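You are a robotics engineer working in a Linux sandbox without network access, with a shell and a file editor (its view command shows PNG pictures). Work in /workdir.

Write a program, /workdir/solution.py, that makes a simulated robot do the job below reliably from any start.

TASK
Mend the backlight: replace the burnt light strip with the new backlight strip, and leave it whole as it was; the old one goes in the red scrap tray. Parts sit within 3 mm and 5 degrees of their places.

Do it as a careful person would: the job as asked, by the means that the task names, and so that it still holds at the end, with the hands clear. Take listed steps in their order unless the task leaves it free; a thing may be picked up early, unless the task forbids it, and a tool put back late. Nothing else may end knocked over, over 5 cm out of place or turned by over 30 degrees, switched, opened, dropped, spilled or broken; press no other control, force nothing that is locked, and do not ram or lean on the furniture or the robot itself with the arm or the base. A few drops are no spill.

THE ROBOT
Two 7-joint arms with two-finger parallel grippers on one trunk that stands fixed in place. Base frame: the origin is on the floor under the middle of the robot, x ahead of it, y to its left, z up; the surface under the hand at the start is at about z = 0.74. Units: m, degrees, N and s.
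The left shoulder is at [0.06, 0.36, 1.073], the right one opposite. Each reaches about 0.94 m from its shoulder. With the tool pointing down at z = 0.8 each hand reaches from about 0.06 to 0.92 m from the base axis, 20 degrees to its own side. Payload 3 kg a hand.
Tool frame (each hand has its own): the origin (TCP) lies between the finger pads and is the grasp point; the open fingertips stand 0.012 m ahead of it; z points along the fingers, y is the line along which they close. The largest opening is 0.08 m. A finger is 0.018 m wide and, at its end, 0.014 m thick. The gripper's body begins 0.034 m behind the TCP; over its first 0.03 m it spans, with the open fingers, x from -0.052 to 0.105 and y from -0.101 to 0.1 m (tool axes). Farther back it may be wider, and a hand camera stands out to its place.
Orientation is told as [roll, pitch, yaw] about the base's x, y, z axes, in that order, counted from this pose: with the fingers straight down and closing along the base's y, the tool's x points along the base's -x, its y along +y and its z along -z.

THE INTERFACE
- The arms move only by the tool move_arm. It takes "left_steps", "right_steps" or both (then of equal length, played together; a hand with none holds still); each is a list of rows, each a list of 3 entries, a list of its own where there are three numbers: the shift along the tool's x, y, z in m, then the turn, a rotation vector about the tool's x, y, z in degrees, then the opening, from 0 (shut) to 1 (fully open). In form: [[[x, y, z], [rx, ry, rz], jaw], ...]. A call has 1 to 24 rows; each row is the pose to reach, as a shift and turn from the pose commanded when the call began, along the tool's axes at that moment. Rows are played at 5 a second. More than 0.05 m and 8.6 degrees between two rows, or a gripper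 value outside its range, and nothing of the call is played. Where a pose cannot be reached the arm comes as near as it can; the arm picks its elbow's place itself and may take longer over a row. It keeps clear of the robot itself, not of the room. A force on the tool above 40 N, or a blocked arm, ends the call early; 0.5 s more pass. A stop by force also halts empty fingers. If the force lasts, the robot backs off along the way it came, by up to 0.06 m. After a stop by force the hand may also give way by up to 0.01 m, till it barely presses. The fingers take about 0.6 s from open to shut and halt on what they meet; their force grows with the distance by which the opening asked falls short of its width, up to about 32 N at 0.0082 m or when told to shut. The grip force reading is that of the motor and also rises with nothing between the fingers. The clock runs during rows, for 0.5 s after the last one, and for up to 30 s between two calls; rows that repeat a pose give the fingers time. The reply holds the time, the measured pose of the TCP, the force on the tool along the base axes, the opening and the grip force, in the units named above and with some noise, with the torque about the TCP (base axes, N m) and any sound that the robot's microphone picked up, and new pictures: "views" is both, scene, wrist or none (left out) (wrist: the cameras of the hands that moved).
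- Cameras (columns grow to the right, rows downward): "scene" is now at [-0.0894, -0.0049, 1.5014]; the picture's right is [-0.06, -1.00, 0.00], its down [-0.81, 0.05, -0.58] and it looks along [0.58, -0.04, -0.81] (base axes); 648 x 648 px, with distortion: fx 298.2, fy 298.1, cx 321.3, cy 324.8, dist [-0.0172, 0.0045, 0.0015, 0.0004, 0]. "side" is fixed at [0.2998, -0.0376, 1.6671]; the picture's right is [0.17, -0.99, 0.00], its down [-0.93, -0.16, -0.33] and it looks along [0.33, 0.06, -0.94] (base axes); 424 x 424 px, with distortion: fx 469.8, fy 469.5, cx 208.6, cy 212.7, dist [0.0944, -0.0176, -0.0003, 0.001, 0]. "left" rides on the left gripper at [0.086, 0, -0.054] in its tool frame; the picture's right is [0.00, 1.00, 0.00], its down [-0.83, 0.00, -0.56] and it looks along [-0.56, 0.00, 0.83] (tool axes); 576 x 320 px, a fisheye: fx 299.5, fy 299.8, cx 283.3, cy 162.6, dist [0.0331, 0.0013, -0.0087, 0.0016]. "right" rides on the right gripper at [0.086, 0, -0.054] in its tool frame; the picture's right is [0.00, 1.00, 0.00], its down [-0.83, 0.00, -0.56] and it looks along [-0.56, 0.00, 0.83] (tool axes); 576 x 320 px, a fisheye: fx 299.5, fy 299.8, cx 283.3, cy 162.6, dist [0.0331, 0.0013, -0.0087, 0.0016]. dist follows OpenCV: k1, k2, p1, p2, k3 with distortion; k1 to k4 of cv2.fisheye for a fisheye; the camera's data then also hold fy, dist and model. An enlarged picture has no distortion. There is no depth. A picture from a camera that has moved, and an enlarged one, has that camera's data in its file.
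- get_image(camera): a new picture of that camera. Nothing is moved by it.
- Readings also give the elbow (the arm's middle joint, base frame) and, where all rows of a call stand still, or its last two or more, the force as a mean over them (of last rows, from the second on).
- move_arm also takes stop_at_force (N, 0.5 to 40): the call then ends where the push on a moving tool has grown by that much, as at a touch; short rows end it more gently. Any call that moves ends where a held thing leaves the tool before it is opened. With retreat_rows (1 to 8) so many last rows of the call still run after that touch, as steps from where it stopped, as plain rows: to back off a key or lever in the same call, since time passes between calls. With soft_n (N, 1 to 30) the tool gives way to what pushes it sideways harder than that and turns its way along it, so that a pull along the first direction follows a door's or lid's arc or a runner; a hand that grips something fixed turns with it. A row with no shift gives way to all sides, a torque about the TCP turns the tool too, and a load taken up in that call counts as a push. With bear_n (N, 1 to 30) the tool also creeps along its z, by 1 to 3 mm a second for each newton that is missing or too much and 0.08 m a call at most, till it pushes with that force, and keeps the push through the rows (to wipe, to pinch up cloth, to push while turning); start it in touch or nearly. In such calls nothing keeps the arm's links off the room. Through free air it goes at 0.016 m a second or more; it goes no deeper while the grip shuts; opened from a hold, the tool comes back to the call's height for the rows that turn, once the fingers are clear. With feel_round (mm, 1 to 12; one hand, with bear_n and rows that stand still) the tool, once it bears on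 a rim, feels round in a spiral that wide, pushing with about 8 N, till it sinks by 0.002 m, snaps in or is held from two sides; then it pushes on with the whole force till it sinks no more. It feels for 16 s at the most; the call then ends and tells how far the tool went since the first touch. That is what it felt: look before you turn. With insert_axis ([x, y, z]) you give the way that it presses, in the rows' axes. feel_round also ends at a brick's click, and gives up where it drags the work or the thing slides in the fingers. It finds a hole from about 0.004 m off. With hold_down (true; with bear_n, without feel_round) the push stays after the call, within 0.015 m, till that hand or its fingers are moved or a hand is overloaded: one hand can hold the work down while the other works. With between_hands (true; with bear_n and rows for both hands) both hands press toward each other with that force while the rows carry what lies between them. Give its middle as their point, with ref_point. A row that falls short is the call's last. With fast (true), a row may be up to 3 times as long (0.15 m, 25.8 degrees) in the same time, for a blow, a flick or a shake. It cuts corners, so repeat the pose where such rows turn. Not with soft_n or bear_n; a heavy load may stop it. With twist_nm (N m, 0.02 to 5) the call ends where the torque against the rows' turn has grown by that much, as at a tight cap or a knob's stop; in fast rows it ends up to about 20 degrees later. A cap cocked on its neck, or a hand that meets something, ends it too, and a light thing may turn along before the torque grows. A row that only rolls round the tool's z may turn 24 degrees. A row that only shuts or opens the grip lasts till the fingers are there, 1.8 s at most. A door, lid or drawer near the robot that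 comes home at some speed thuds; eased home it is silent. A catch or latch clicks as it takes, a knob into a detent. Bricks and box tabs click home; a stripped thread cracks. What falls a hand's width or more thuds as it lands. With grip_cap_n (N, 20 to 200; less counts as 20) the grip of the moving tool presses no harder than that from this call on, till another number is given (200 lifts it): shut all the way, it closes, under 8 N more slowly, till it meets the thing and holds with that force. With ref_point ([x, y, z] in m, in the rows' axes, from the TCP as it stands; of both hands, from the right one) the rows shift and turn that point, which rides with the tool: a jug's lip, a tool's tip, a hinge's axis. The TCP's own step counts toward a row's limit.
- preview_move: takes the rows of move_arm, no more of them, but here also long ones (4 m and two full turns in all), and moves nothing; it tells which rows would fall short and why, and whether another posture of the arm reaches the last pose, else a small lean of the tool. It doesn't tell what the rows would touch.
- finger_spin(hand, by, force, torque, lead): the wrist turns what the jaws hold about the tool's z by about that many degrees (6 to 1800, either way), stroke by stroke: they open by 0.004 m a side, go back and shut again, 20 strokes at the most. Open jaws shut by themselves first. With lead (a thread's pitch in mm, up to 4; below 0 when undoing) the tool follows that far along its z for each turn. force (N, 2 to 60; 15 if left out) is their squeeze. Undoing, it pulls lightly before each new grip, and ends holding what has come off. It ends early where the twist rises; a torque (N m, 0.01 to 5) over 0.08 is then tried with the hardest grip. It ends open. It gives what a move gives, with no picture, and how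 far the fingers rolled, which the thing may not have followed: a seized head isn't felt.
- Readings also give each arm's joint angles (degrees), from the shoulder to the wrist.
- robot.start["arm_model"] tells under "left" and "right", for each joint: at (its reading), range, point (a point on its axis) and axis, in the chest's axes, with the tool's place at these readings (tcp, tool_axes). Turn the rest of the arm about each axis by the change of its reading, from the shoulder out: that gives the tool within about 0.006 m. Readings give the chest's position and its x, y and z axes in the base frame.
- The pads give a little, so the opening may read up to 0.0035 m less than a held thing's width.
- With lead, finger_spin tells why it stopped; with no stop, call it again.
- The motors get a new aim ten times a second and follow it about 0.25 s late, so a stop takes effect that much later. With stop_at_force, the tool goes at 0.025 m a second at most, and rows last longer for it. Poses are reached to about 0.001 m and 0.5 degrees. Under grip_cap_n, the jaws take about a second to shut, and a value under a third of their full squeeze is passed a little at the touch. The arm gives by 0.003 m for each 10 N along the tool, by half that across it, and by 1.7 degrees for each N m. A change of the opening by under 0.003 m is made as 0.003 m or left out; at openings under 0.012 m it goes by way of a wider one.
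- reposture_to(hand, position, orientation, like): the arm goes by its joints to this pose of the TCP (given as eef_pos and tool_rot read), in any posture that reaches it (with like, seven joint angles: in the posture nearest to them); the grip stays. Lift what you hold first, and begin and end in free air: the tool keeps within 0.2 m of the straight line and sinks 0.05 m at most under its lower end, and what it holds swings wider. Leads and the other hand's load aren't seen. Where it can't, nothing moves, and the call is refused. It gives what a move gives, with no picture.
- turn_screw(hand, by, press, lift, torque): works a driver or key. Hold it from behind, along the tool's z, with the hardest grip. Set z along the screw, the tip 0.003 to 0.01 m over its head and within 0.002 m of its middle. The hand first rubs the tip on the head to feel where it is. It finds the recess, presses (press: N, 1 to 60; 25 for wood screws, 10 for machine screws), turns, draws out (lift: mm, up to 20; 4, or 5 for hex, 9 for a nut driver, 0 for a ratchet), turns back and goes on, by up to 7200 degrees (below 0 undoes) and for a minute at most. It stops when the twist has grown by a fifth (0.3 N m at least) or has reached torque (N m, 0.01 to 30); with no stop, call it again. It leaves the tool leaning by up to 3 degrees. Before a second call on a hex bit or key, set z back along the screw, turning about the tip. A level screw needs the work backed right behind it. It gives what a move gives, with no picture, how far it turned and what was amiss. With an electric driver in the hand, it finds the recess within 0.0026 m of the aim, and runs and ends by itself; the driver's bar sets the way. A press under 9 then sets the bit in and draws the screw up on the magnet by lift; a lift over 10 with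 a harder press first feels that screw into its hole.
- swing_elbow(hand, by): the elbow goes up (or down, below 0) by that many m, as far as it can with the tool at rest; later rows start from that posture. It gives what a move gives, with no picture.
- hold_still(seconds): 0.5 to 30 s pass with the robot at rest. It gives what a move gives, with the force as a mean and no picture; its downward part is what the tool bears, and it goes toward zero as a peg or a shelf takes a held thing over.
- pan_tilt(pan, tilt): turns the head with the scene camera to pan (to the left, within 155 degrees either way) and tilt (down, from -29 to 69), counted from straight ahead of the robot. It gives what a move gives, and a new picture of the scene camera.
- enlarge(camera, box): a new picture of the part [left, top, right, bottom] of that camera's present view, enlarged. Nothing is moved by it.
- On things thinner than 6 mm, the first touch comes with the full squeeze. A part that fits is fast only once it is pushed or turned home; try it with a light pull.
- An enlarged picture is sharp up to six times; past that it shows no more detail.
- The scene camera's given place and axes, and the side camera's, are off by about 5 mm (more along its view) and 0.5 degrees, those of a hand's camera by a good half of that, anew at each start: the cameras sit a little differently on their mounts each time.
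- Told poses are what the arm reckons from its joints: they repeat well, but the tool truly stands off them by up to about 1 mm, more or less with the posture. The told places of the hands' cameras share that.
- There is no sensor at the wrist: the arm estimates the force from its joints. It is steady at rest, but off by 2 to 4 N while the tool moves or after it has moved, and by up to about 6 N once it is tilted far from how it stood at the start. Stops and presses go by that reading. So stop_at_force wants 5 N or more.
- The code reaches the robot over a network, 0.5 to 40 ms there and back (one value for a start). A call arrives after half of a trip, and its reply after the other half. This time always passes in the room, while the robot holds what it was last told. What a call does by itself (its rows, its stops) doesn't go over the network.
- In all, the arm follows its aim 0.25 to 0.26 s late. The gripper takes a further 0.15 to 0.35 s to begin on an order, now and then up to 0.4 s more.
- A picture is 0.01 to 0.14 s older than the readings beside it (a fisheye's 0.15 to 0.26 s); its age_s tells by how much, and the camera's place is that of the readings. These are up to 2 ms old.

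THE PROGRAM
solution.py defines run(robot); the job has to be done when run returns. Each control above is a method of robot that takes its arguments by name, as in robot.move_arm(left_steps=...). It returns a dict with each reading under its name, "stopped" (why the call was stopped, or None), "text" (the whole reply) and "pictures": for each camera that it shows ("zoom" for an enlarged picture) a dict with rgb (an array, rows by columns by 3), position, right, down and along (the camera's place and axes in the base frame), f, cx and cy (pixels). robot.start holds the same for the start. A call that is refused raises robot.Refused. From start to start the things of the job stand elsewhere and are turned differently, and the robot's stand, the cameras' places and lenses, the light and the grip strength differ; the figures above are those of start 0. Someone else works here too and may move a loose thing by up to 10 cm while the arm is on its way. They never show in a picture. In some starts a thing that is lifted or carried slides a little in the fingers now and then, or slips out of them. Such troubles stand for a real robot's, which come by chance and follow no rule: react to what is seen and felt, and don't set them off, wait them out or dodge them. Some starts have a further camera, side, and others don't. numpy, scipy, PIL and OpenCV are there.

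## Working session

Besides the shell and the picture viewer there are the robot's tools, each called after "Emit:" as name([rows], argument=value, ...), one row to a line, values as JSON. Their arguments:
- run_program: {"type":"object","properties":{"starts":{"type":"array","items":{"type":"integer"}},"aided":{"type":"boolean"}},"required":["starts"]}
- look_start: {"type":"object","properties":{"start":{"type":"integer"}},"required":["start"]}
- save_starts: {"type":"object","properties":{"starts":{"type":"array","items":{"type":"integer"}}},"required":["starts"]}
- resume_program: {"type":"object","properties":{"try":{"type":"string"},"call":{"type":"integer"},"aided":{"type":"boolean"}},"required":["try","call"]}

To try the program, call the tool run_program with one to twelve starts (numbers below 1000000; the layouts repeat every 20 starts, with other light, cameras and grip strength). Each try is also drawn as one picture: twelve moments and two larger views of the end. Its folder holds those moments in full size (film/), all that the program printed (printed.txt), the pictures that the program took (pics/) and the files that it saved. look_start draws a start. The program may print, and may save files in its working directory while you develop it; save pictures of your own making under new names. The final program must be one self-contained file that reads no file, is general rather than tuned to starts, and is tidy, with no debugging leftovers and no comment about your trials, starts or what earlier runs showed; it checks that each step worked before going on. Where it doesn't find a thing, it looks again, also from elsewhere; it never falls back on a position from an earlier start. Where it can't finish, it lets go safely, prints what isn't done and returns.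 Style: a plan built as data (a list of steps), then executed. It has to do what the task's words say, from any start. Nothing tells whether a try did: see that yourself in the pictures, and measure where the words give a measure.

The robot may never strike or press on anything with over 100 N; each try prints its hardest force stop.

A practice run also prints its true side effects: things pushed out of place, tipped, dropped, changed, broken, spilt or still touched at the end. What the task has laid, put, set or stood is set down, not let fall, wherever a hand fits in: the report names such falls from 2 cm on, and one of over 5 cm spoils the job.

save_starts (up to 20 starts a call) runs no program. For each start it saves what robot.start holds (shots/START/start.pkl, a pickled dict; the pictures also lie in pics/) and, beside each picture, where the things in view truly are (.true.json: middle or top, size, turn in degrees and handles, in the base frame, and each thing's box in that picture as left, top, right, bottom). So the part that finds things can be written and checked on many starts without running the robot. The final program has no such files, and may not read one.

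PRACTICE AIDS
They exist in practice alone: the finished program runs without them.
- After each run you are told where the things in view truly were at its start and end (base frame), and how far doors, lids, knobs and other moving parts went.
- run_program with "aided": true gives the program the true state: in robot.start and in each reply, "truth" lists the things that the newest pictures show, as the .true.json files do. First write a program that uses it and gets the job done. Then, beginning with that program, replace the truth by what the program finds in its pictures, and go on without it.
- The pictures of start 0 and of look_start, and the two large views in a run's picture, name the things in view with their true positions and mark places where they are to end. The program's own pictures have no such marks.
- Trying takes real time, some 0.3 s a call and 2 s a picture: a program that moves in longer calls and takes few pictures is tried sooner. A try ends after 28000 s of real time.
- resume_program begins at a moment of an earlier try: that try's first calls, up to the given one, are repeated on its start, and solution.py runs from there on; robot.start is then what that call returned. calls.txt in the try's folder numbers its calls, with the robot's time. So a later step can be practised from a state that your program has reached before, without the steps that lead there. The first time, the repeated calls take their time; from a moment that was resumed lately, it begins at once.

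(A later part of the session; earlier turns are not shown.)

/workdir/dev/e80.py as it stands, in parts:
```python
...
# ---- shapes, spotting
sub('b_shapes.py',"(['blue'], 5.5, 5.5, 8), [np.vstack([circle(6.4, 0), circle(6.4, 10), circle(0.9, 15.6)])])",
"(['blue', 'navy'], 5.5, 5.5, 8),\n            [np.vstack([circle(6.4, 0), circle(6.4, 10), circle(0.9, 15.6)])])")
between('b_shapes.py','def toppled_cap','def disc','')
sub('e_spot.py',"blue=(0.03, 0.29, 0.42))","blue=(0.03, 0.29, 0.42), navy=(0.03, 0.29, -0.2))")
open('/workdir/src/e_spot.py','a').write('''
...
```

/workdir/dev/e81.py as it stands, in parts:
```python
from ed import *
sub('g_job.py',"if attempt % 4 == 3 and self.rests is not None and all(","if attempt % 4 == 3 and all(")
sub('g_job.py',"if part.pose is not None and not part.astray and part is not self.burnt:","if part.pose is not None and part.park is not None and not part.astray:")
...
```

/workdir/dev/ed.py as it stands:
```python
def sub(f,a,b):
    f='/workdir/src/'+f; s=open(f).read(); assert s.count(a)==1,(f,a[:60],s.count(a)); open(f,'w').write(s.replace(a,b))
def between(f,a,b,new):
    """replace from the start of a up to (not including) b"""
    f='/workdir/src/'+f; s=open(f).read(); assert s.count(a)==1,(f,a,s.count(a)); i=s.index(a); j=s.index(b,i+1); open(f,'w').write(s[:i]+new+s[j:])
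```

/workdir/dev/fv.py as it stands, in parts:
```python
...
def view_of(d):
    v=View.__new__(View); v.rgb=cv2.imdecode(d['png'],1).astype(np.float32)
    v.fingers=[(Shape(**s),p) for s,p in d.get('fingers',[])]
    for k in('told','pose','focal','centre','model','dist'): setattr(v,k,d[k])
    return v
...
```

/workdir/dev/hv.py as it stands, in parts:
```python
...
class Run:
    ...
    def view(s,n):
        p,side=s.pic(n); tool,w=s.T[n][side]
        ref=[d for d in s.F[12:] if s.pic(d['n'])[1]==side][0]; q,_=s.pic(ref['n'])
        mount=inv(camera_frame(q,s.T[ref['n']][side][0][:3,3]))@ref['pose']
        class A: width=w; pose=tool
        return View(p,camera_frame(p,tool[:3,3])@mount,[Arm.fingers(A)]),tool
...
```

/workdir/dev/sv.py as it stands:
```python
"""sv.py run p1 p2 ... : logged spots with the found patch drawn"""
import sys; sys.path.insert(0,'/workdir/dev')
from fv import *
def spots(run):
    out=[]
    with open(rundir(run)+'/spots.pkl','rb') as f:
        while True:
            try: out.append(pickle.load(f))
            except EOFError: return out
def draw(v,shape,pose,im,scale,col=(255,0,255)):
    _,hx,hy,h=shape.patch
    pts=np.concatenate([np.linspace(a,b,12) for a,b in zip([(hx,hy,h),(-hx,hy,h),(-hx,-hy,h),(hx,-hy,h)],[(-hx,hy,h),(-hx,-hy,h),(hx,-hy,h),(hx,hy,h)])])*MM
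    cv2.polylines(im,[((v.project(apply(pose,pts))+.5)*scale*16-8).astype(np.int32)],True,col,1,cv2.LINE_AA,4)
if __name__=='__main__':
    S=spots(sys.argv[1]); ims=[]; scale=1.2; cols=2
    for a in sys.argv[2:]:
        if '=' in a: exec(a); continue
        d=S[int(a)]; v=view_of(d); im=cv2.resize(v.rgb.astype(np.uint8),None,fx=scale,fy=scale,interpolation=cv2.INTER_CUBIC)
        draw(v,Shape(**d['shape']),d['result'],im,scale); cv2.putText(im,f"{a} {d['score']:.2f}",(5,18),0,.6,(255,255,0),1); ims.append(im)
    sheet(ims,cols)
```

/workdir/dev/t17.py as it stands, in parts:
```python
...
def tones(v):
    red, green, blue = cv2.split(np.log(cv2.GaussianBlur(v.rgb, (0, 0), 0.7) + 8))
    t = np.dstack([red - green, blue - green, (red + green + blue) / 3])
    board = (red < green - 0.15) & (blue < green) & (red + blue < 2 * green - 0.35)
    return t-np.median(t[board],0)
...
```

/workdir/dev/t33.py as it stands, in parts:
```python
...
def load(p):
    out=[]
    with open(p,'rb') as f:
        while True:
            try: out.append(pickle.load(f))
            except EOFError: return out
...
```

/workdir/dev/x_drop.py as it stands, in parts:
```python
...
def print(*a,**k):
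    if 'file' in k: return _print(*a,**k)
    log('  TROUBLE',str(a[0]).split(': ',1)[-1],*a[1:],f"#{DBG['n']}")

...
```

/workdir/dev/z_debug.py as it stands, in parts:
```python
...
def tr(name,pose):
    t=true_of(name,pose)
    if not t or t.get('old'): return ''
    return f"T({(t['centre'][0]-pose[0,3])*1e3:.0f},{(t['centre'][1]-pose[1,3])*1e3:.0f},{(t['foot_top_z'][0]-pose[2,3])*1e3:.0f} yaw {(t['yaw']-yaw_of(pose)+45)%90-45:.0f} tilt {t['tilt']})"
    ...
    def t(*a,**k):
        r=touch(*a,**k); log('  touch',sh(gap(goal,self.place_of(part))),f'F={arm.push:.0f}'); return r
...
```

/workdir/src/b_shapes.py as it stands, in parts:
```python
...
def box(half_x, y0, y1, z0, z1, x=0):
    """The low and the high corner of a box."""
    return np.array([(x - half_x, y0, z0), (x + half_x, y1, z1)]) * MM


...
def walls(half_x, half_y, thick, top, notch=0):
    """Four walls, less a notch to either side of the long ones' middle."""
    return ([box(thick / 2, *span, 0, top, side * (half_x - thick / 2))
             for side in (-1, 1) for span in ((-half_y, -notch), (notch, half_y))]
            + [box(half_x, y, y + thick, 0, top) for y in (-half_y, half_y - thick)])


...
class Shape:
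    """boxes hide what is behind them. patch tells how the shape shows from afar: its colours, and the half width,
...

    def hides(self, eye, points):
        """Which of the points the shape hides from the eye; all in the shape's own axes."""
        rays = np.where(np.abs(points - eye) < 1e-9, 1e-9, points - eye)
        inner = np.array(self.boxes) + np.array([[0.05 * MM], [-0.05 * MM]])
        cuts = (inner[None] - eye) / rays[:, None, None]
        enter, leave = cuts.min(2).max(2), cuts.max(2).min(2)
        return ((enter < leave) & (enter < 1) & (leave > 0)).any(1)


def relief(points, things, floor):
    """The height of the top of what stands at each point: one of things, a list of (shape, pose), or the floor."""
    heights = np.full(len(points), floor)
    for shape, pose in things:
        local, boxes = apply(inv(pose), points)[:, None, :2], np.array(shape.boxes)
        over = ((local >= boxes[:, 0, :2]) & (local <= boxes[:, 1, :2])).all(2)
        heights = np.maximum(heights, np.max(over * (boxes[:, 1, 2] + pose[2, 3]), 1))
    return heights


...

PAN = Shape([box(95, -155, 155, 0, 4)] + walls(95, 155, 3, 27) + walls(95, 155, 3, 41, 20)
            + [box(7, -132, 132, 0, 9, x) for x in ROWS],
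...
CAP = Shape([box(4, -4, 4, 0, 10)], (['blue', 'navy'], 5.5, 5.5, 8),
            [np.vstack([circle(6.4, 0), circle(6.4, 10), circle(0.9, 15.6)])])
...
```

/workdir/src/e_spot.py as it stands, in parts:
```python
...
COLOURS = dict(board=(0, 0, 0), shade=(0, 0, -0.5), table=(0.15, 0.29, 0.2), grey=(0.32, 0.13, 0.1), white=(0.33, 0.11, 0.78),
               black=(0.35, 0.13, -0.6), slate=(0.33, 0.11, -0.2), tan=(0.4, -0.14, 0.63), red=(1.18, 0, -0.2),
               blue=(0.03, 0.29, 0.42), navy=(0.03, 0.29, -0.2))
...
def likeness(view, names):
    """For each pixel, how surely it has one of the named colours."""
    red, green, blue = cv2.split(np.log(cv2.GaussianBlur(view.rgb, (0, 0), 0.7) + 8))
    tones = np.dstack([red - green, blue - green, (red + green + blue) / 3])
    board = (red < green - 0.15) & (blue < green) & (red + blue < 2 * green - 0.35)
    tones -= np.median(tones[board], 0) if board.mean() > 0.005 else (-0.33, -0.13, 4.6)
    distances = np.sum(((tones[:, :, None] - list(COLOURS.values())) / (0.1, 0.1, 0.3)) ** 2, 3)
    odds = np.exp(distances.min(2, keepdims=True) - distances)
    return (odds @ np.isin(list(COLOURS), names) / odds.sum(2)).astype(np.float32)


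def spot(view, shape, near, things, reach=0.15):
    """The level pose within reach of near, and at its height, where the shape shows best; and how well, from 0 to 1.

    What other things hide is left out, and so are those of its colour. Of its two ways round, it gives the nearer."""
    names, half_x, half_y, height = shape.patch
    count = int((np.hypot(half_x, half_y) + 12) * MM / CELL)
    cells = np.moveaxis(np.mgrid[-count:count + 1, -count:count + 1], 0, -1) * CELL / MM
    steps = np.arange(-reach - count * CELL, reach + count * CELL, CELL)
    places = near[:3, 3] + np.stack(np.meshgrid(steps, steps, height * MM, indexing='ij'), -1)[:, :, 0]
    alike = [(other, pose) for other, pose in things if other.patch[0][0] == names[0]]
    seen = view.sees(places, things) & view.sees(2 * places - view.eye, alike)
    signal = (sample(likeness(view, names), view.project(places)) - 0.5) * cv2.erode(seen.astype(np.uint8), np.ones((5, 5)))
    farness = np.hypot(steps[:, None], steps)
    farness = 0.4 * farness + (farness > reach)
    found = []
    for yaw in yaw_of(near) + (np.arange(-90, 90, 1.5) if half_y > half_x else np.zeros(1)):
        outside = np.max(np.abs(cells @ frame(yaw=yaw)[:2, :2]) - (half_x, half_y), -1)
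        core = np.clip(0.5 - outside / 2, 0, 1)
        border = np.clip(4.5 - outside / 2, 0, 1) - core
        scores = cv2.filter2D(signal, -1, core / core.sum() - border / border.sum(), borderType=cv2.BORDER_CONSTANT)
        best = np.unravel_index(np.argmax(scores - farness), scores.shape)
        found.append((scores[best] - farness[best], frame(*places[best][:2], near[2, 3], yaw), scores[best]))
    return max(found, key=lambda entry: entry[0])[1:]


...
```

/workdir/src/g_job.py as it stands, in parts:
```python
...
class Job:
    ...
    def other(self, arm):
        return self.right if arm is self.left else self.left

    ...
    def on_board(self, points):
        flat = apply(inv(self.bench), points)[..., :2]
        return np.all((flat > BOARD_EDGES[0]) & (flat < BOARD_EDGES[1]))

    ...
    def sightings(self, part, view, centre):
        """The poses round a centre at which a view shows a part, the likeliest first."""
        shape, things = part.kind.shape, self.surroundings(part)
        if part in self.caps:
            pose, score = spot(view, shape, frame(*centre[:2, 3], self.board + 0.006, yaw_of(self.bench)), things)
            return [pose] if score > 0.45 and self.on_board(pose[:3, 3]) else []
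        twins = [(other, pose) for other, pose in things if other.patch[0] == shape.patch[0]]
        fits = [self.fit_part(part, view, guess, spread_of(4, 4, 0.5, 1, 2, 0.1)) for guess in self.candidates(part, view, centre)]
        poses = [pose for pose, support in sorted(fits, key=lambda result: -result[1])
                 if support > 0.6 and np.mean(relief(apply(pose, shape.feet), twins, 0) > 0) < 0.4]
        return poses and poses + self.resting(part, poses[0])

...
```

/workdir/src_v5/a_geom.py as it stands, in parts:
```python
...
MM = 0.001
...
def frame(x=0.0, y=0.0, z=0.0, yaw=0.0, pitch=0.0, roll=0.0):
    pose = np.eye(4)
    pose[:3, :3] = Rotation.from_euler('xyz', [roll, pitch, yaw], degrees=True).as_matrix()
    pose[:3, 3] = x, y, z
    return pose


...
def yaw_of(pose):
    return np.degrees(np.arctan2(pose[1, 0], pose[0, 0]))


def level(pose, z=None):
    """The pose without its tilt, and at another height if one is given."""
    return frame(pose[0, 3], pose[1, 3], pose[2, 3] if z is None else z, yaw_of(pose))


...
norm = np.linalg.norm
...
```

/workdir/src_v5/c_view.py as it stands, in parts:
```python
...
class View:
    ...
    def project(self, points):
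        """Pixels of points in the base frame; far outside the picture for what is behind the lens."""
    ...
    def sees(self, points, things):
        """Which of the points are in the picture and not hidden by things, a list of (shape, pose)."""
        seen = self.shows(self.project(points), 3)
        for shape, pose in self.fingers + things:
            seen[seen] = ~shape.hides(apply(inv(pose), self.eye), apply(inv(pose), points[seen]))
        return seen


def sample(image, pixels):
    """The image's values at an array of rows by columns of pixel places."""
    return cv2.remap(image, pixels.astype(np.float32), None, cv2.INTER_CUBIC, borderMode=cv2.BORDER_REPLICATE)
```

View /workdir/v/a.png

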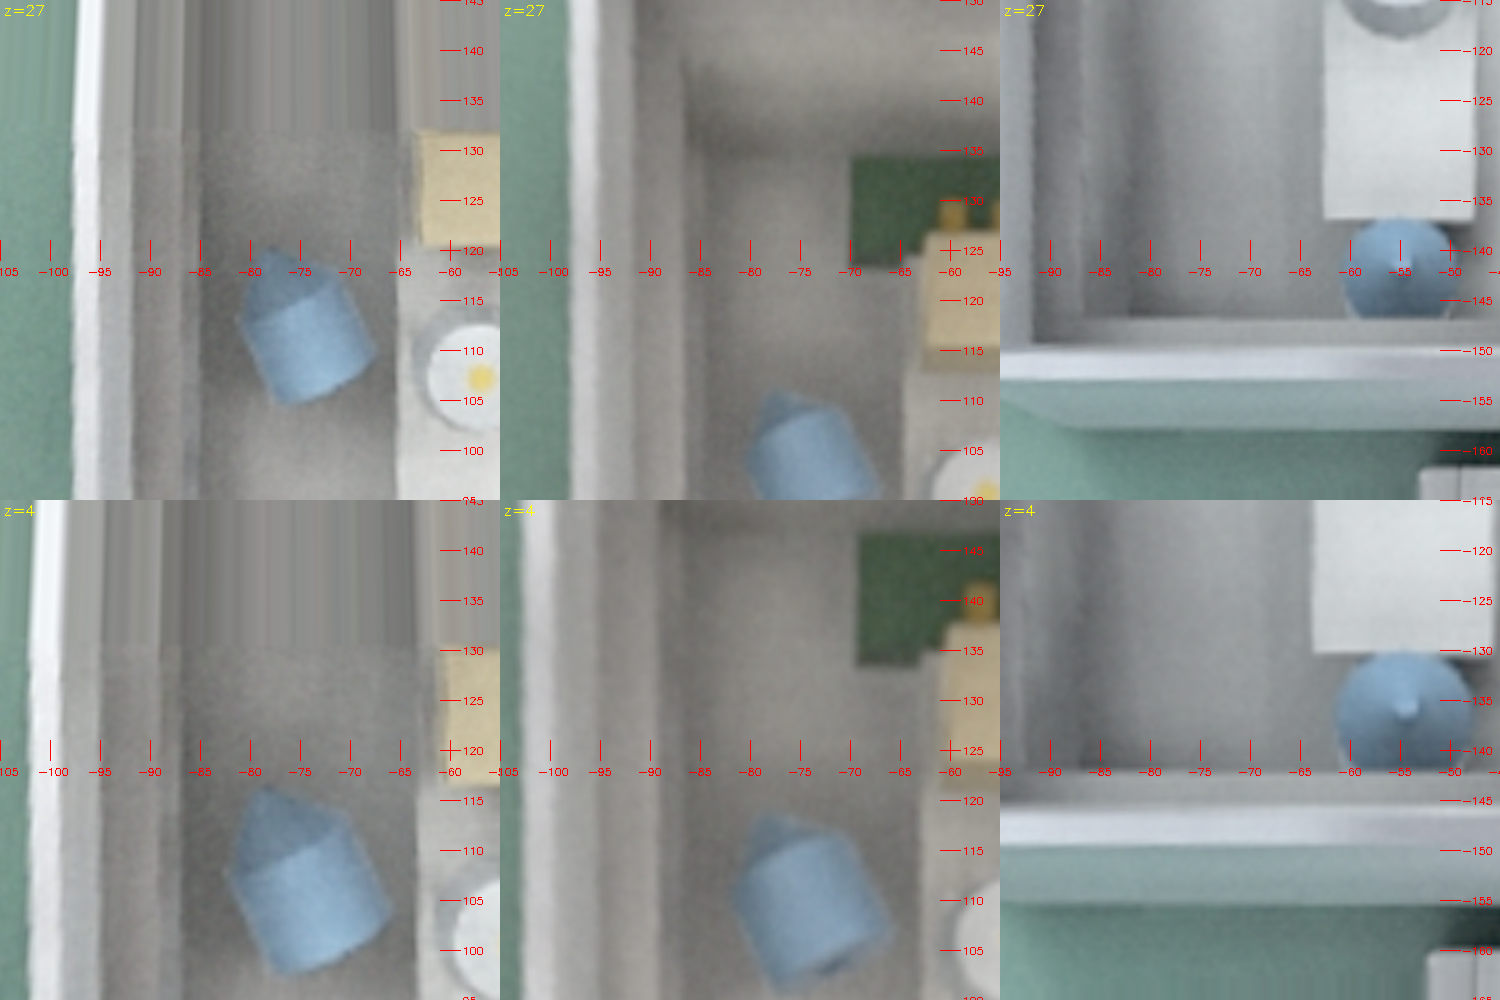

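```bash
cd /workdir && grep "spot pin" runs/032_start3/log.txt | head -16 | cut -c1-120; python dev/sv.py 32:3 10 11 12 13 14 15 scale=0.87 cols=3; python lg.py 32 0 1 2 4 6 9 | sed -E 's/.*ROW//; s/<G [^>]*> //g; s/<#[0-9]+ 40N.> //g; s/\| 0.00 0.00/|/g; s/-0.00 0.00 //g' | cut -c1-2600
```

```text
  spot pin #281 p6 s=0.31 [42.0 -44.0 0.0 | 0.00 0.00 -0.00] T(3,-1,5 yaw 0 tilt 0)
  spot pin #284 p7 s=0.43 [24.0 -12.0 0.0 | 0.00 0.00 -0.00] T(1,-1,-4 yaw 26 tilt 90)
  spot pin #287 p8 s=0.30 [-0.0 62.0 0.0 | 0.00 0.00 -0.00] T(25,-195,-4 yaw 26 tilt 90)
  spot pin #290 p9 s=0.31 [42.0 -28.0 0.0 | 0.00 0.00 -0.00] T(3,-1,5 yaw 0 tilt 0)
  spot pin #293 p10 s=0.42 [-96.0 -14.0 0.0 | 0.00 0.00 -0.00] T(1,1,-4 yaw 26 tilt 90)
  spot pin #296 p11 s=0.26 [58.0 98.0 0.0 | 0.00 0.00 -0.00] T(107,-143,5 yaw 0 tilt 0)
  spot pin #299 p12 s=0.30 [0.0 -34.0 0.0 | 0.00 0.00 -0.00] T(25,-279,-4 yaw 26 tilt 90)
  spot pin #304 p13 s=0.29 [40.0 24.0 0.0 | 0.00 0.00 -0.00] T(5,127,5 yaw 0 tilt 0)
  spot pin #310 p14 s=0.31 [42.0 -44.0 0.0 | 0.00 0.00 -0.00] T(3,-1,5 yaw 0 tilt 0)
  spot pin #313 p15 s=0.44 [24.0 -12.0 0.0 | 0.00 0.00 -0.00] T(1,-1,-4 yaw 26 tilt 90)
  spot pin #316 p16 s=0.30 [-0.0 62.0 0.0 | 0.00 0.00 -0.00] T(25,-195,-4 yaw 26 tilt 90)
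  spot pin #319 p17 s=0.31 [42.0 -28.0 0.0 | 0.00 0.00 -0.00] T(3,-1,5 yaw 0 tilt 0)
  spot pin #322 p18 s=0.46 [-96.0 -14.0 0.0 | 0.00 0.00 -0.00] T(1,1,-4 yaw 26 tilt 90)
  spot pin #330 p19 s=0.31 [18.0 -32.0 0.0 | 0.00 0.00 -0.00] T(2,0,5 yaw 0 tilt 0)
  spot pin #333 p20 s=0.45 [2.0 -4.0 0.0 | 0.00 0.00 -0.00] T(-2,4,-4 yaw 26 tilt 90)
  spot pin #338 p21 s=0.33 [-2.0 -122.0 0.0 | 0.00 0.00 -0.00] T(2,2,-4 yaw 26 tilt 90)
##### runs/032_start0
 0 > | -lsp <DROP down 0.96 [-182, 160, 44] 0 #292 > <TRUE [-182, 159, -2] h 16 yaw -90.0 tilt 0 > <GRIP [0.0 0.0 0.0 | 0.00] low -2.0 > | -rsp <DROP up 0.57 [-1, -28, 49] 0 #354 > <TRUE [0, -27, 17] h 17 yaw -90.0 tilt 4 > | scrap bs | +ns t0.7 | +rsp <DROP up 0.76 [-99, -231, 49] 0 #467 > <TRUE [-99, -230, 0] h 16 yaw -89.0 tilt 0 > <GRIP [0.0 0.0 -0.0 | 0.00] low -2.0 > t4.0 | +lsp <DROP across 0.71 [-16, 85, 49] -1 #545 > <TRUE [-31, 90, -4] h 23 yaw -159.0 tilt 132 > <STANCE #557 tip -174 [2.3 -0.9 0.0] T(0,-0,-10 yaw 21 tilt 132) -159.0 > <TRUE [-31, 90, -4] h 23 yaw -159.0 tilt 132 > <STANCE #565 tip -174 [2.8 -1.6 0.0] T(1,2,-10 yaw 21 tilt 132) -159.0 > <GRIP [0.4 -1.6 0.0 | 0.00 -0.00 105.00] low -2.0 > <STAND UP #571 > <TRUE [43, -329, -6] h 23 yaw -59.0 tilt 132 > <STANCE #589 tip -72 [5.5 -0.4 0.0] T(1,2,-12 yaw 31 tilt 132) -59.0 > <TRUE [43, -329, -6] h 23 yaw -59.0 tilt 132 > <STANCE #595 tip -72 [2.1 0.7 0.0] T(1,2,-12 yaw 31 tilt 132) -59.0 > <GRIP [0.0 0.0 0.0 | 0.00] low -2.0 > <TRUE [40, -329, -6] h 23 yaw 16.0 tilt 132 > <STANCE #619 tip 0 [3.3 -0.6 0.0] T(1,2,-12 yaw 16 tilt 132) 16.0 > <TIP (42, -22) #619 > <TRUE [35, -319, -2] h 16 yaw -1.0 tilt 90 > <STANCE #638 tip 0 [3.8 -0.9 0.0] T(2,2,-8 yaw -1 tilt 90) -1.0 > <GRIP [0.0 0.0 0.0 | 0.00] low -2.0 > <TRUE [41, -330, -2] h 16 yaw 0.0 tilt 90 > <STANCE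 #662 tip 0 [3.0 -1.1 0.0] T(2,2,-8 yaw 0 tilt 90) 0.0 > <TIP (42, -22) #662 > <TRUE [41, -329, 0] h 16 yaw -68.0 tilt 0 > <GRIP [0.0 0.0 0.0 | 0.00] low -2.0 > <STOOD > t3.2 END 971.8 
##### runs/032_start1
 0 > | -lsp <DROP down 0.49 [-182, 160, 44] 0 #281 > <TRUE [-182, 159, -1] h 16 yaw -90.0 tilt 0 > <GRIP [0.0 0.0 0.0 | -0.00 -0.00 -0.00] low -2.0 > | -rsp <DROP down 0.21 [-98, -230, 44] 0 #350 > <TRUE [-99, -230, 0] h 16 yaw -90.0 tilt 0 > <GRIP [-0.0 0.0 0.0 | -0.00 -0.00 -0.00] low -2.0 > | scrap bs | +ns t0.2 | +rsp <DROP across 0.46 [-33, -94, 48] -1 #449 > <TRUE [-51, -140, 4] h 18 yaw -91.0 tilt 65 > <STANCE #460 tip 0 [0.5 2.7 0.0 ] T(0,-4,-2 yaw -1 tilt 65) -91.0 > <GRIP [0.0 0.0 0.0 | 0.00] low 5.0 > <STAND UP #465 > <TRUE [47, -338, 0] h 16 yaw -180.0 tilt 90 > <STANCE #483 tip -180 [3.7 -2.3 0.0 ] T(1,1,-6 yaw 0 tilt 90) -180.0 > <TIP (-22, 42) #483 > <TRUE [48, -338, 2] h 16 yaw -155.0 tilt 0 > <GRIP [-0.0 0.0 0.0 | -0.00 -0.00 -0.00] low -2.0 > <STOOD > t4.2 | +lsp <DROP up 0.26 [-181, 160, 39] 0 #566 > <TRUE [-181, 161, -1] h 16 yaw -90.0 tilt 0 > <GRIP [-0.0 0.0 0.0 | -0.00 -0.00 -0.00] low -2.0 > t3.6 END 820.7 
##### runs/032_start2
 0 > | -lsp <DROP up 0.43 [0, 77, 49] 0 #290 > <TRUE [0, 89, 8] h 23 yaw -162.0 tilt 30 > <STANCE #300 tip -30 [-0.7 2.0 0.0 ] T(-1,-2,2 yaw 18 tilt 30) -162.0 > <TRUE [0, 89, 8] h 23 yaw -162.0 tilt 30 > <STANCE #308 tip -42 [-0.3 4.6 0.0 ] T(-1,-4,2 yaw 18 tilt 30) -162.0 > <GRIP [0.0 0.0 0.0 | 0.00] low 2.5 > <STAND UP #313 > <TRUE [41, -331, 1] h 16 yaw -111.0 tilt 0 > <TRUE [41, -331, 1] h 16 yaw -111.0 tilt 0 > <GRIP [0.0 0.0 0.0 | 0.00] low -2.0 > <STOOD > | -rsp <DROP up 0.56 [0, -26, 48] 0 #385 > <TRUE [0, -27, 18] h 16 yaw -90.0 tilt 2 > | scrap bs | +ns t-0.1 | +rsp <DROP down 0.99 [0, -27, 30] 0 #505 > <TRUE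 [0, -28, 15] h 16 yaw -97.0 tilt 1 > t0.9 | +lsp <DROP across 0.69 [-16, 83, 49] 0 #599 > <TRUE [-15, 95, -3] h 23 yaw -75.0 tilt 132 > <STANCE #611 tip -90 [3.7 0.9 0.0 ] T(-0,-1,-9 yaw 15 tilt 132) -75.0 > <TRUE [-15, 95, -3] h 23 yaw -75.0 tilt 132 > <STANCE #619 tip -90 [3.5 0.4 0.0 ] T(0,1,-9 yaw 15 tilt 132) -75.0 > <GRIP [3.3 0.0 0.0 | 0.00] low -2.0 > <STAND UP #625 > <TRUE [42, -332, -5] h 23 yaw 15.0 tilt 132 > <STANCE #643 tip 0 [1.2 0.9 0.0 ] T(0,1,-11 yaw 15 tilt 132) 15.0 > <TIP (42, -22) #643 > <TRUE [41, -321, -1] h 16 yaw 0.0 tilt 90 > <STANCE #662 tip 0 [3.0 0.3 0.0 ] T(0,0,-7 yaw 0 tilt 90) 0.0 > <GRIP [0.0 0.0 0.0 | 0.00] low -2.0 > <TRUE [41, -332, -1] h 16 yaw 0.0 tilt 90 > <STANCE #686 tip 0 [3.7 1.0 0.0 ] T(0,1,-7 yaw 0 tilt 90) 0.0 > <TIP (42, -22) #686 > <TRUE [41, -330, 1] h 16 yaw -23.0 tilt 0 > <GRIP [0.0 0.0 0.0 | 0.00] low -2.0 > <STOOD > t3.8 END 1031.5
##### runs/032_start4
 0 > | -lsp <DROP across 0.91 [-182, 159, 49] 0 #265 > <TRUE [-173, 155, -1] h 16 yaw -90.0 tilt 0 > <GRIP [0.0 0.0 0.0 | -60.00] low -2.0 > | -rsp <DROP down 0.54 [-98, -230, 45] 0 #331 > <TRUE [-98, -229, -1] h 16 yaw -90.0 tilt 0 > <GRIP [0.0 0.0 0.0 | -0.00] low -2.0 > | scrap bs | +ns t0.0 | +rsp <DROP up 0.91 [-99, -230, 49] 0 #426 > <TRUE [-99, -230, -1] h 16 yaw -90.0 tilt 0 > <GRIP [-0.0 0.0 0.0 | -0.00] low -2.0 > <stopped in row 1 (right hand): force on tool passed its limit at 40 N  #444> t4.4 | +lsp <DROP up 0.61 [-182, 158, 49] 0 #502 > <TRUE [-182, 146, -3] h 17 yaw -177.0 tilt 90 > <STANCE #514 tip -180 [3.7 0.1 0.0 ] T(1,-2,-9 yaw 3 tilt 90) -177.0 > <TRUE [-182, 146, -3] h 17 yaw -177.0 tilt 90 > <STANCE #522 tip -180 [4.3 -3.4 0.0 ] T(0,1,-9 yaw 3 tilt 90) -177.0 > <GRIP [0.0 0.0 0.0 | 0.00] low -2.0 > <STAND UP #529 > <TRUE [41, -330, -1] h 16 yaw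 -180.0 tilt 90 > <STANCE #548 tip -180 [2.1 -2.9 0.0 ] T(0,2,-7 yaw 0 tilt 90) -180.0 > <TIP (-22, 42) #548 > <TRUE [40, -332, 1] h 16 yaw -165.0 tilt 0 > <GRIP [0.0 -0.0 0.0 | -0.00] low -2.0 > <STOOD > t4.4 END 826.0 
##### runs/032_start6
 0 > | -lsp <DROP across 0.57 [-145, 143, 49] 0 #267 > <TRUE [-106, 126, -1] h 16 yaw -119.0 tilt 0 > <GRIP [0.0 0.0 0.0 | -90.00] low -2.0 > | -rsp <DROP down 0.97 [-98, -230, 44] 0 #332 > <TRUE [-98, -230, -1] h 16 yaw -90.0 tilt 0 > <GRIP [-0.0 0.0 0.0 | 0.00] low -2.0 > | scrap bs | +ns t0.1 | +rsp <DROP across 0.85 [0, -27, 49] -1 #431 > <TRUE [-6, -38, 10] h 15 yaw -91.0 tilt 0 > <GRIP [-1.7 -0.0 0.0 | 0.00] low -2.0 > t-0.7 | +lsp <DROP down 0.89 [1, 78, 29] 0 #506 > <TRUE [1, 78, 13] h 17 yaw 156.0 tilt 4 > t3.9 END 783.1 
##### runs/032_start9
 0 > | -lsp <DROP across 0.17 [-66, 107, 49] 0 #278 > <TRUE [-54, 77, 11] h 15 yaw -90.0 tilt 0 > <GRIP [-0.0 0.0 0.0 | -75.00] low -2.0 > | -rsp <DROP across 0.26 [-49, -129, 48] 0 #342 > <TRUE [-39, -106, 3] h 16 yaw -90.0 tilt 0 > <GRIP [0.0 -3.3 0.0 | 90.00] low -2.0 > | scrap bs | +ns t-0.3 | +rsp <DROP down 0.94 [0, -29, 29] 0 #442 > <TRUE [-1, -28, 13] h 17 yaw -9.0 tilt 4 > t2.8 | +lsp <DROP across 0.80 [0, 76, 49] 0 #537 > <TRUE [-16, 87, 2] h 16 yaw 135.0 tilt 90 > <STANCE #549 tip -48 [3.3 2.1 0.0 ] T(-0,-1,-4 yaw -45 tilt 90) 135.0 > <TRUE [-16, 87, 2] h 16 yaw 135.0 tilt 90 > <STANCE #557 tip -42 [-0.6 1.4 0.0 ] T(0,0,-4 yaw -45 tilt 90) 135.0 > <GRIP [2.4 2.4 0.0 | 45.00] low -2.0 > <STAND UP #563 > <TRUE [39, -330, 0] h 16 yaw -138.0 tilt 90 > <STANCE #581 tip 42 [1.7 1.4 0.0 ] T(0,1,-6 yaw 42 tilt 90) -138.0 > <TRUE [39, -330, 0] h 16 yaw -138.0 tilt 90 > <STANCE #587 tip 42 [-0.1 1.1 0.0 ] T(1,1,-6 yaw 42 tilt 90) -138.0 > <GRIP [0.0 -0.0 0.0 | 0.00] low -2.0 > <TRUE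 [41, -331, 0] h 16 yaw -179.0 tilt 90 > <STANCE #611 tip 0 [1.8 0.3 0.0 ] T(0,1,-6 yaw 1 tilt 90) -179.0 > <TIP (42, -22) #611 > <TRUE [41, -328, 2] h 16 yaw 112.0 tilt 0 > <GRIP [0.0 0.0 0.0 | 0.00] low -2.0 > <STOOD > t4.5 END 930.0 
```

View /workdir/v/a.png

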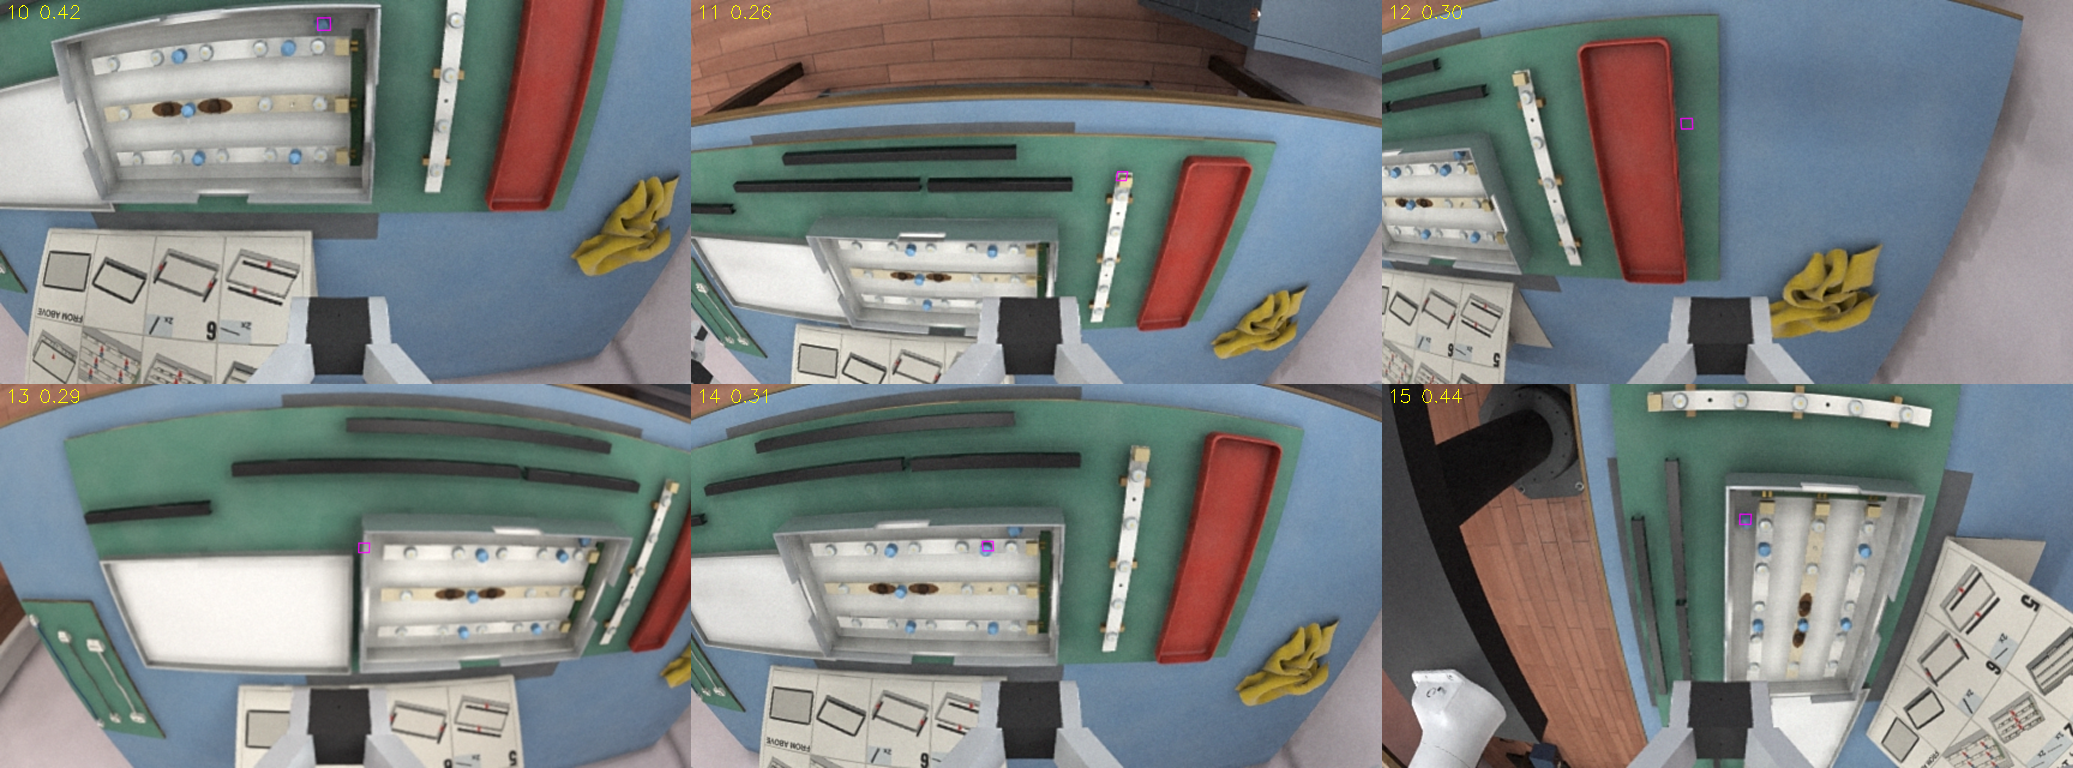

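```bash
cd /workdir && cat > dev/e82.py <<'E'
from ed import *
between('b_shapes.py','    def hides(','def relief','''    def hides(self, eye, points):
        """Which of the points the shape hides from the eye; all in the shape's own axes."""
        rays, hidden = np.where(np.abs(points - eye) < 1e-9, 1e-9, points - eye).T, np.zeros(len(points), bool)
        for low, high in self.boxes:
            a, b = (low + 0.05 * MM - eye)[:, None] / rays, (high - 0.05 * MM - eye)[:, None] / rays
            enter, leave = np.minimum(a, b).max(0), np.maximum(a, b).min(0)
            hidden |= (enter < leave) & (enter < 1) & (leave > 0)
        return hidden


''')
sub('b_shapes.py',"walls(95, 155, 3, 27)","walls(95, 155, 8, 27)")
sub('e_spot.py','''    distances = np.sum(((tones[:, :, None] - list(COLOURS.values())) / (0.1, 0.1, 0.3)) ** 2, 3)
''','''    distances = np.dstack([(tones - colour) ** 2 @ np.array([0.1, 0.1, 0.3]) ** -2 for colour in COLOURS.values()])
''')
sub('e_spot.py','''    seen = view.sees(places, things) & view.sees(2 * places - view.eye, alike)
    signal = (sample(likeness(view, names), view.project(places)) - 0.5) * cv2.erode(seen.astype(np.uint8), np.ones((5, 5)))
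''','''    seen = view.sees(places, things) & view.sees(2 * places - view.eye, alike)
    seen = cv2.erode(seen.astype(np.uint8), np.ones((5, 5)))
    signal = sample(likeness(view, names), view.project(places)) * seen - (0.5 if shape is CAP else 0.5 * seen)
''')
sub('g_job.py','''        if part in self.caps:
            pose, score = spot(view, shape, frame(*centre[:2, 3], self.board + 0.006, yaw_of(self.bench)), things)
            return [pose] if score > 0.45 and self.on_board(pose[:3, 3]) else []
        twins = [(other, pose) for other, pose in things if other.patch[0] == shape.patch[0]]
''','''        twins = [(other, pose) for other, pose in things if other.patch[0] == shape.patch[0]]
        if part in self.caps:
            pose, score = spot(view, shape, frame(*centre[:2, 3], self.board + 0.006, yaw_of(self.bench)), twins)
            return [pose] if score > 0.25 and self.on_board(pose[:3, 3]) else []
''')
E
cd dev && python e82.py && cd .. && python dev/t36.py >/dev/null; cat > dev/t37.py <<'E'
import sys; sys.path.insert(0,'/workdir/dev')
from sv import *
D=pickle.load(open('/workdir/dev/capspots.pkl','rb')); tr=[];fa=[]
for i,d in enumerate(D):
    if not d['run'].startswith(('31','32')): continue
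    v=view_of(d); tw=[(CAP,p) for s,p in d['blockers'] if s['patch'][0][0]=='blue']
    ts=[t for t in d['truth'] if 'pin' in t['name'] and not t.get('old') and all(norm(p[:2,3]-t['centre'][:2])>.006 for _,p in tw)]
    near=level(d['near'],.754); pose,s=spot(v,CAP,near,tw)
    e=min([norm(np.array(t['centre'][:2])-pose[:2,3])*1e3 for t in ts]+[999])
    p2,s2=spot(v,CAP,near,tw+[(Shape([box(9,-9,9,0,14)],CAP.patch),frame(*t['centre'][:2],t['centre'][2]-.007)) for t in ts])
    tr.append(s); fa.append(s2)
    if s<.5 or e>6 or s2>.15: print(i,d['run'],d['n'],f'{s:.2f} err {e:.0f} false {s2:.2f}',np.round(p2[:2,3],2))
print(len(tr),np.percentile(tr,(10,50)),np.percentile(fa,(50,90,100)))
import resource; print(resource.getrusage(0).ru_maxrss/1e3)
E
python dev/t37.py
```

```text
17 31:0 354 0.66 err 5 false 0.18 [ 0.7  -0.62]
18 31:0 392 0.64 err 4 false 0.21 [ 0.69 -0.62]
19 31:0 407 0.61 err 6 false 0.30 [ 0.79 -0.6 ]
20 31:0 423 0.64 err 4 false 0.25 [ 0.76 -0.62]
21 31:0 459 0.61 err 7 false 0.18 [ 0.69 -0.62]
22 31:0 497 0.69 err 5 false 0.21 [ 0.71 -0.62]
25 31:13 382 0.60 err 2 false 0.17 [ 0.59 -0.62]
26 31:13 419 0.51 err 4 false 0.17 [ 0.6  -0.62]
33 31:19 320 0.63 err 0 false 0.16 [ 0.6  -0.62]
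34 31:19 357 0.65 err 4 false 0.17 [ 0.6  -0.61]
35 31:19 394 0.66 err 1 false 0.18 [ 0.6  -0.62]
36 31:19 431 0.60 err 2 false 0.19 [ 0.6  -0.62]
38 31:19 530 0.62 err 2 false 0.19 [ 0.6  -0.62]
39 31:19 567 0.59 err 3 false 0.19 [ 0.6  -0.62]
40 31:19 604 0.56 err 3 false 0.18 [ 0.59 -0.62]
45 31:2 318 0.73 err 2 false 0.17 [0.63 0.12]
46 31:2 331 0.72 err 2 false 0.16 [0.63 0.12]
47 31:2 345 0.70 err 2 false 0.16 [0.63 0.12]
48 31:2 359 0.73 err 1 false 0.19 [0.63 0.12]
53 31:6 572 0.66 err 1 false 0.16 [ 0.63 -0.28]
54 31:6 588 0.58 err 5 false 0.18 [ 0.64 -0.46]
60 31:6 735 0.67 err 2 false 0.19 [ 0.64 -0.46]
61 31:6 749 0.63 err 2 false 0.18 [ 0.64 -0.45]
62 31:7 298 0.31 err 2 false 0.25 [0.33 0.06]
63 31:7 306 0.58 err 2 false 0.26 [ 0.33 -0.04]
65 31:9 314 0.80 err 3 false 0.16 [0.32 0.06]
68 31:9 530 0.70 err 3 false 0.16 [ 0.62 -0.57]
69 31:9 568 0.58 err 2 false 0.15 [ 0.62 -0.57]
71 31:9 642 0.64 err 5 false 0.16 [ 0.6  -0.57]
72 31:9 680 0.64 err 2 false 0.16 [ 0.6  -0.57]
73 31:9 718 0.64 err 3 false 0.15 [ 0.59 -0.57]
77 32:0 475 0.75 err 6 false 0.16 [ 0.44 -0.45]
80 32:0 586 0.59 err 7 false 0.19 [ 0.71 -0.62]
81 32:0 592 0.64 err 4 false 0.22 [ 0.79 -0.52]
82 32:0 616 0.63 err 3 false 0.17 [ 0.69 -0.62]
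83 32:0 635 0.66 err 6 false 0.17 [ 0.69 -0.62]
84 32:0 659 0.69 err 5 false 0.22 [ 0.69 -0.62]
85 32:0 678 0.63 err 6 false 0.17 [ 0.69 -0.62]
89 32:1 480 0.58 err 5 false 0.20 [ 0.65 -0.57]
90 32:1 499 0.53 err 4 false 0.17 [ 0.64 -0.57]
94 32:2 328 0.48 err 4 false 0.19 [ 0.64 -0.28]
95 32:2 334 0.48 err 4 false 0.22 [ 0.55 -0.52]
100 32:2 640 0.58 err 2 false 0.22 [ 0.54 -0.52]
101 32:2 659 0.59 err 3 false 0.20 [ 0.54 -0.52]
102 32:2 683 0.55 err 4 false 0.20 [ 0.54 -0.52]
103 32:2 702 0.54 err 4 false 0.20 [ 0.57 -0.52]
104 32:3 281 0.41 err 3 false 0.16 [0.44 0.13]
105 32:3 284 0.55 err 2 false 0.20 [0.43 0.02]
106 32:3 287 0.44 err 1 false 0.13 [0.44 0.25]
107 32:3 290 0.33 err 3 false 0.01 [ 0.55 -0.09]
108 32:3 293 0.58 err 1 false 0.24 [0.78 0.08]
109 32:3 296 0.15 err 999 false 0.15 [0.41 0.01]
110 32:3 299 0.16 err 325 false 0.16 [0.5  0.33]
111 32:3 304 0.14 err 370 false 0.14 [ 0.44 -0.33]
112 32:3 310 0.42 err 3 false 0.13 [0.44 0.12]
113 32:3 313 0.55 err 2 false 0.20 [ 0.43 -0.03]
114 32:3 316 0.42 err 1 false 0.14 [0.44 0.25]
115 32:3 319 0.37 err 3 false 0.02 [ 0.55 -0.08]
116 32:3 322 0.62 err 1 false 0.28 [0.78 0.08]
117 32:3 330 0.46 err 2 false 0.22 [0.43 0.06]
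118 32:3 333 0.56 err 3 false 0.21 [ 0.44 -0.01]
120 32:3 343 0.54 err 3 false 0.18 [ 0.43 -0.06]
121 32:3 346 0.60 err 3 false 0.21 [0.78 0.08]
122 32:3 349 0.14 err 157 false 0.14 [0.42 0.01]
123 32:3 354 0.15 err 314 false 0.15 [0.53 0.33]
124 32:3 359 0.15 err 296 false 0.15 [ 0.43 -0.24]
125 32:3 385 0.48 err 2 false 0.19 [0.43 0.06]
126 32:3 388 0.58 err 2 false 0.22 [0.43 0.  ]
127 32:3 404 0.61 err 1 false 0.20 [0.43 0.06]
128 32:3 407 0.58 err 3 false 0.21 [0.44 0.04]
130 32:3 417 0.45 err 2 false 0.16 [ 0.43 -0.06]
131 32:3 420 0.57 err 3 false 0.21 [0.78 0.08]
132 32:3 423 0.15 err 157 false 0.15 [0.42 0.05]
133 32:3 428 0.14 err 312 false 0.14 [0.56 0.33]
134 32:3 433 0.13 err 293 false 0.13 [ 0.43 -0.24]
135 32:3 441 0.56 err 1 false 0.19 [0.43 0.06]
136 32:3 444 0.59 err 3 false 0.22 [ 0.44 -0.03]
138 32:3 454 0.50 err 2 false 0.17 [ 0.43 -0.06]
139 32:3 457 0.55 err 3 false 0.21 [0.78 0.08]
140 32:3 460 0.15 err 159 false 0.15 [0.42 0.04]
141 32:3 465 0.14 err 314 false 0.14 [0.53 0.33]
142 32:3 470 0.13 err 293 false 0.13 [ 0.43 -0.24]
147 32:4 519 0.75 err 5 false 0.16 [0.32 0.  ]
148 32:4 545 0.58 err 3 false 0.17 [ 0.62 -0.62]
149 32:4 564 0.59 err 2 false 0.15 [ 0.59 -0.62]
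152 32:5 386 0.22 err 0 false 0.03 [ 0.46 -0.3 ]
155 32:5 430 0.29 err 4 false 0.02 [ 0.46 -0.29]
157 32:5 448 0.30 err 3 false 0.02 [ 0.47 -0.3 ]
159 32:5 465 0.32 err 3 false 0.02 [ 0.47 -0.29]
170 32:7 575 0.55 err 3 false 0.21 [ 0.6  -0.57]
166 [0.32724527 0.62659058] [0.14440505 0.20732377 0.29591236]
226.18
```

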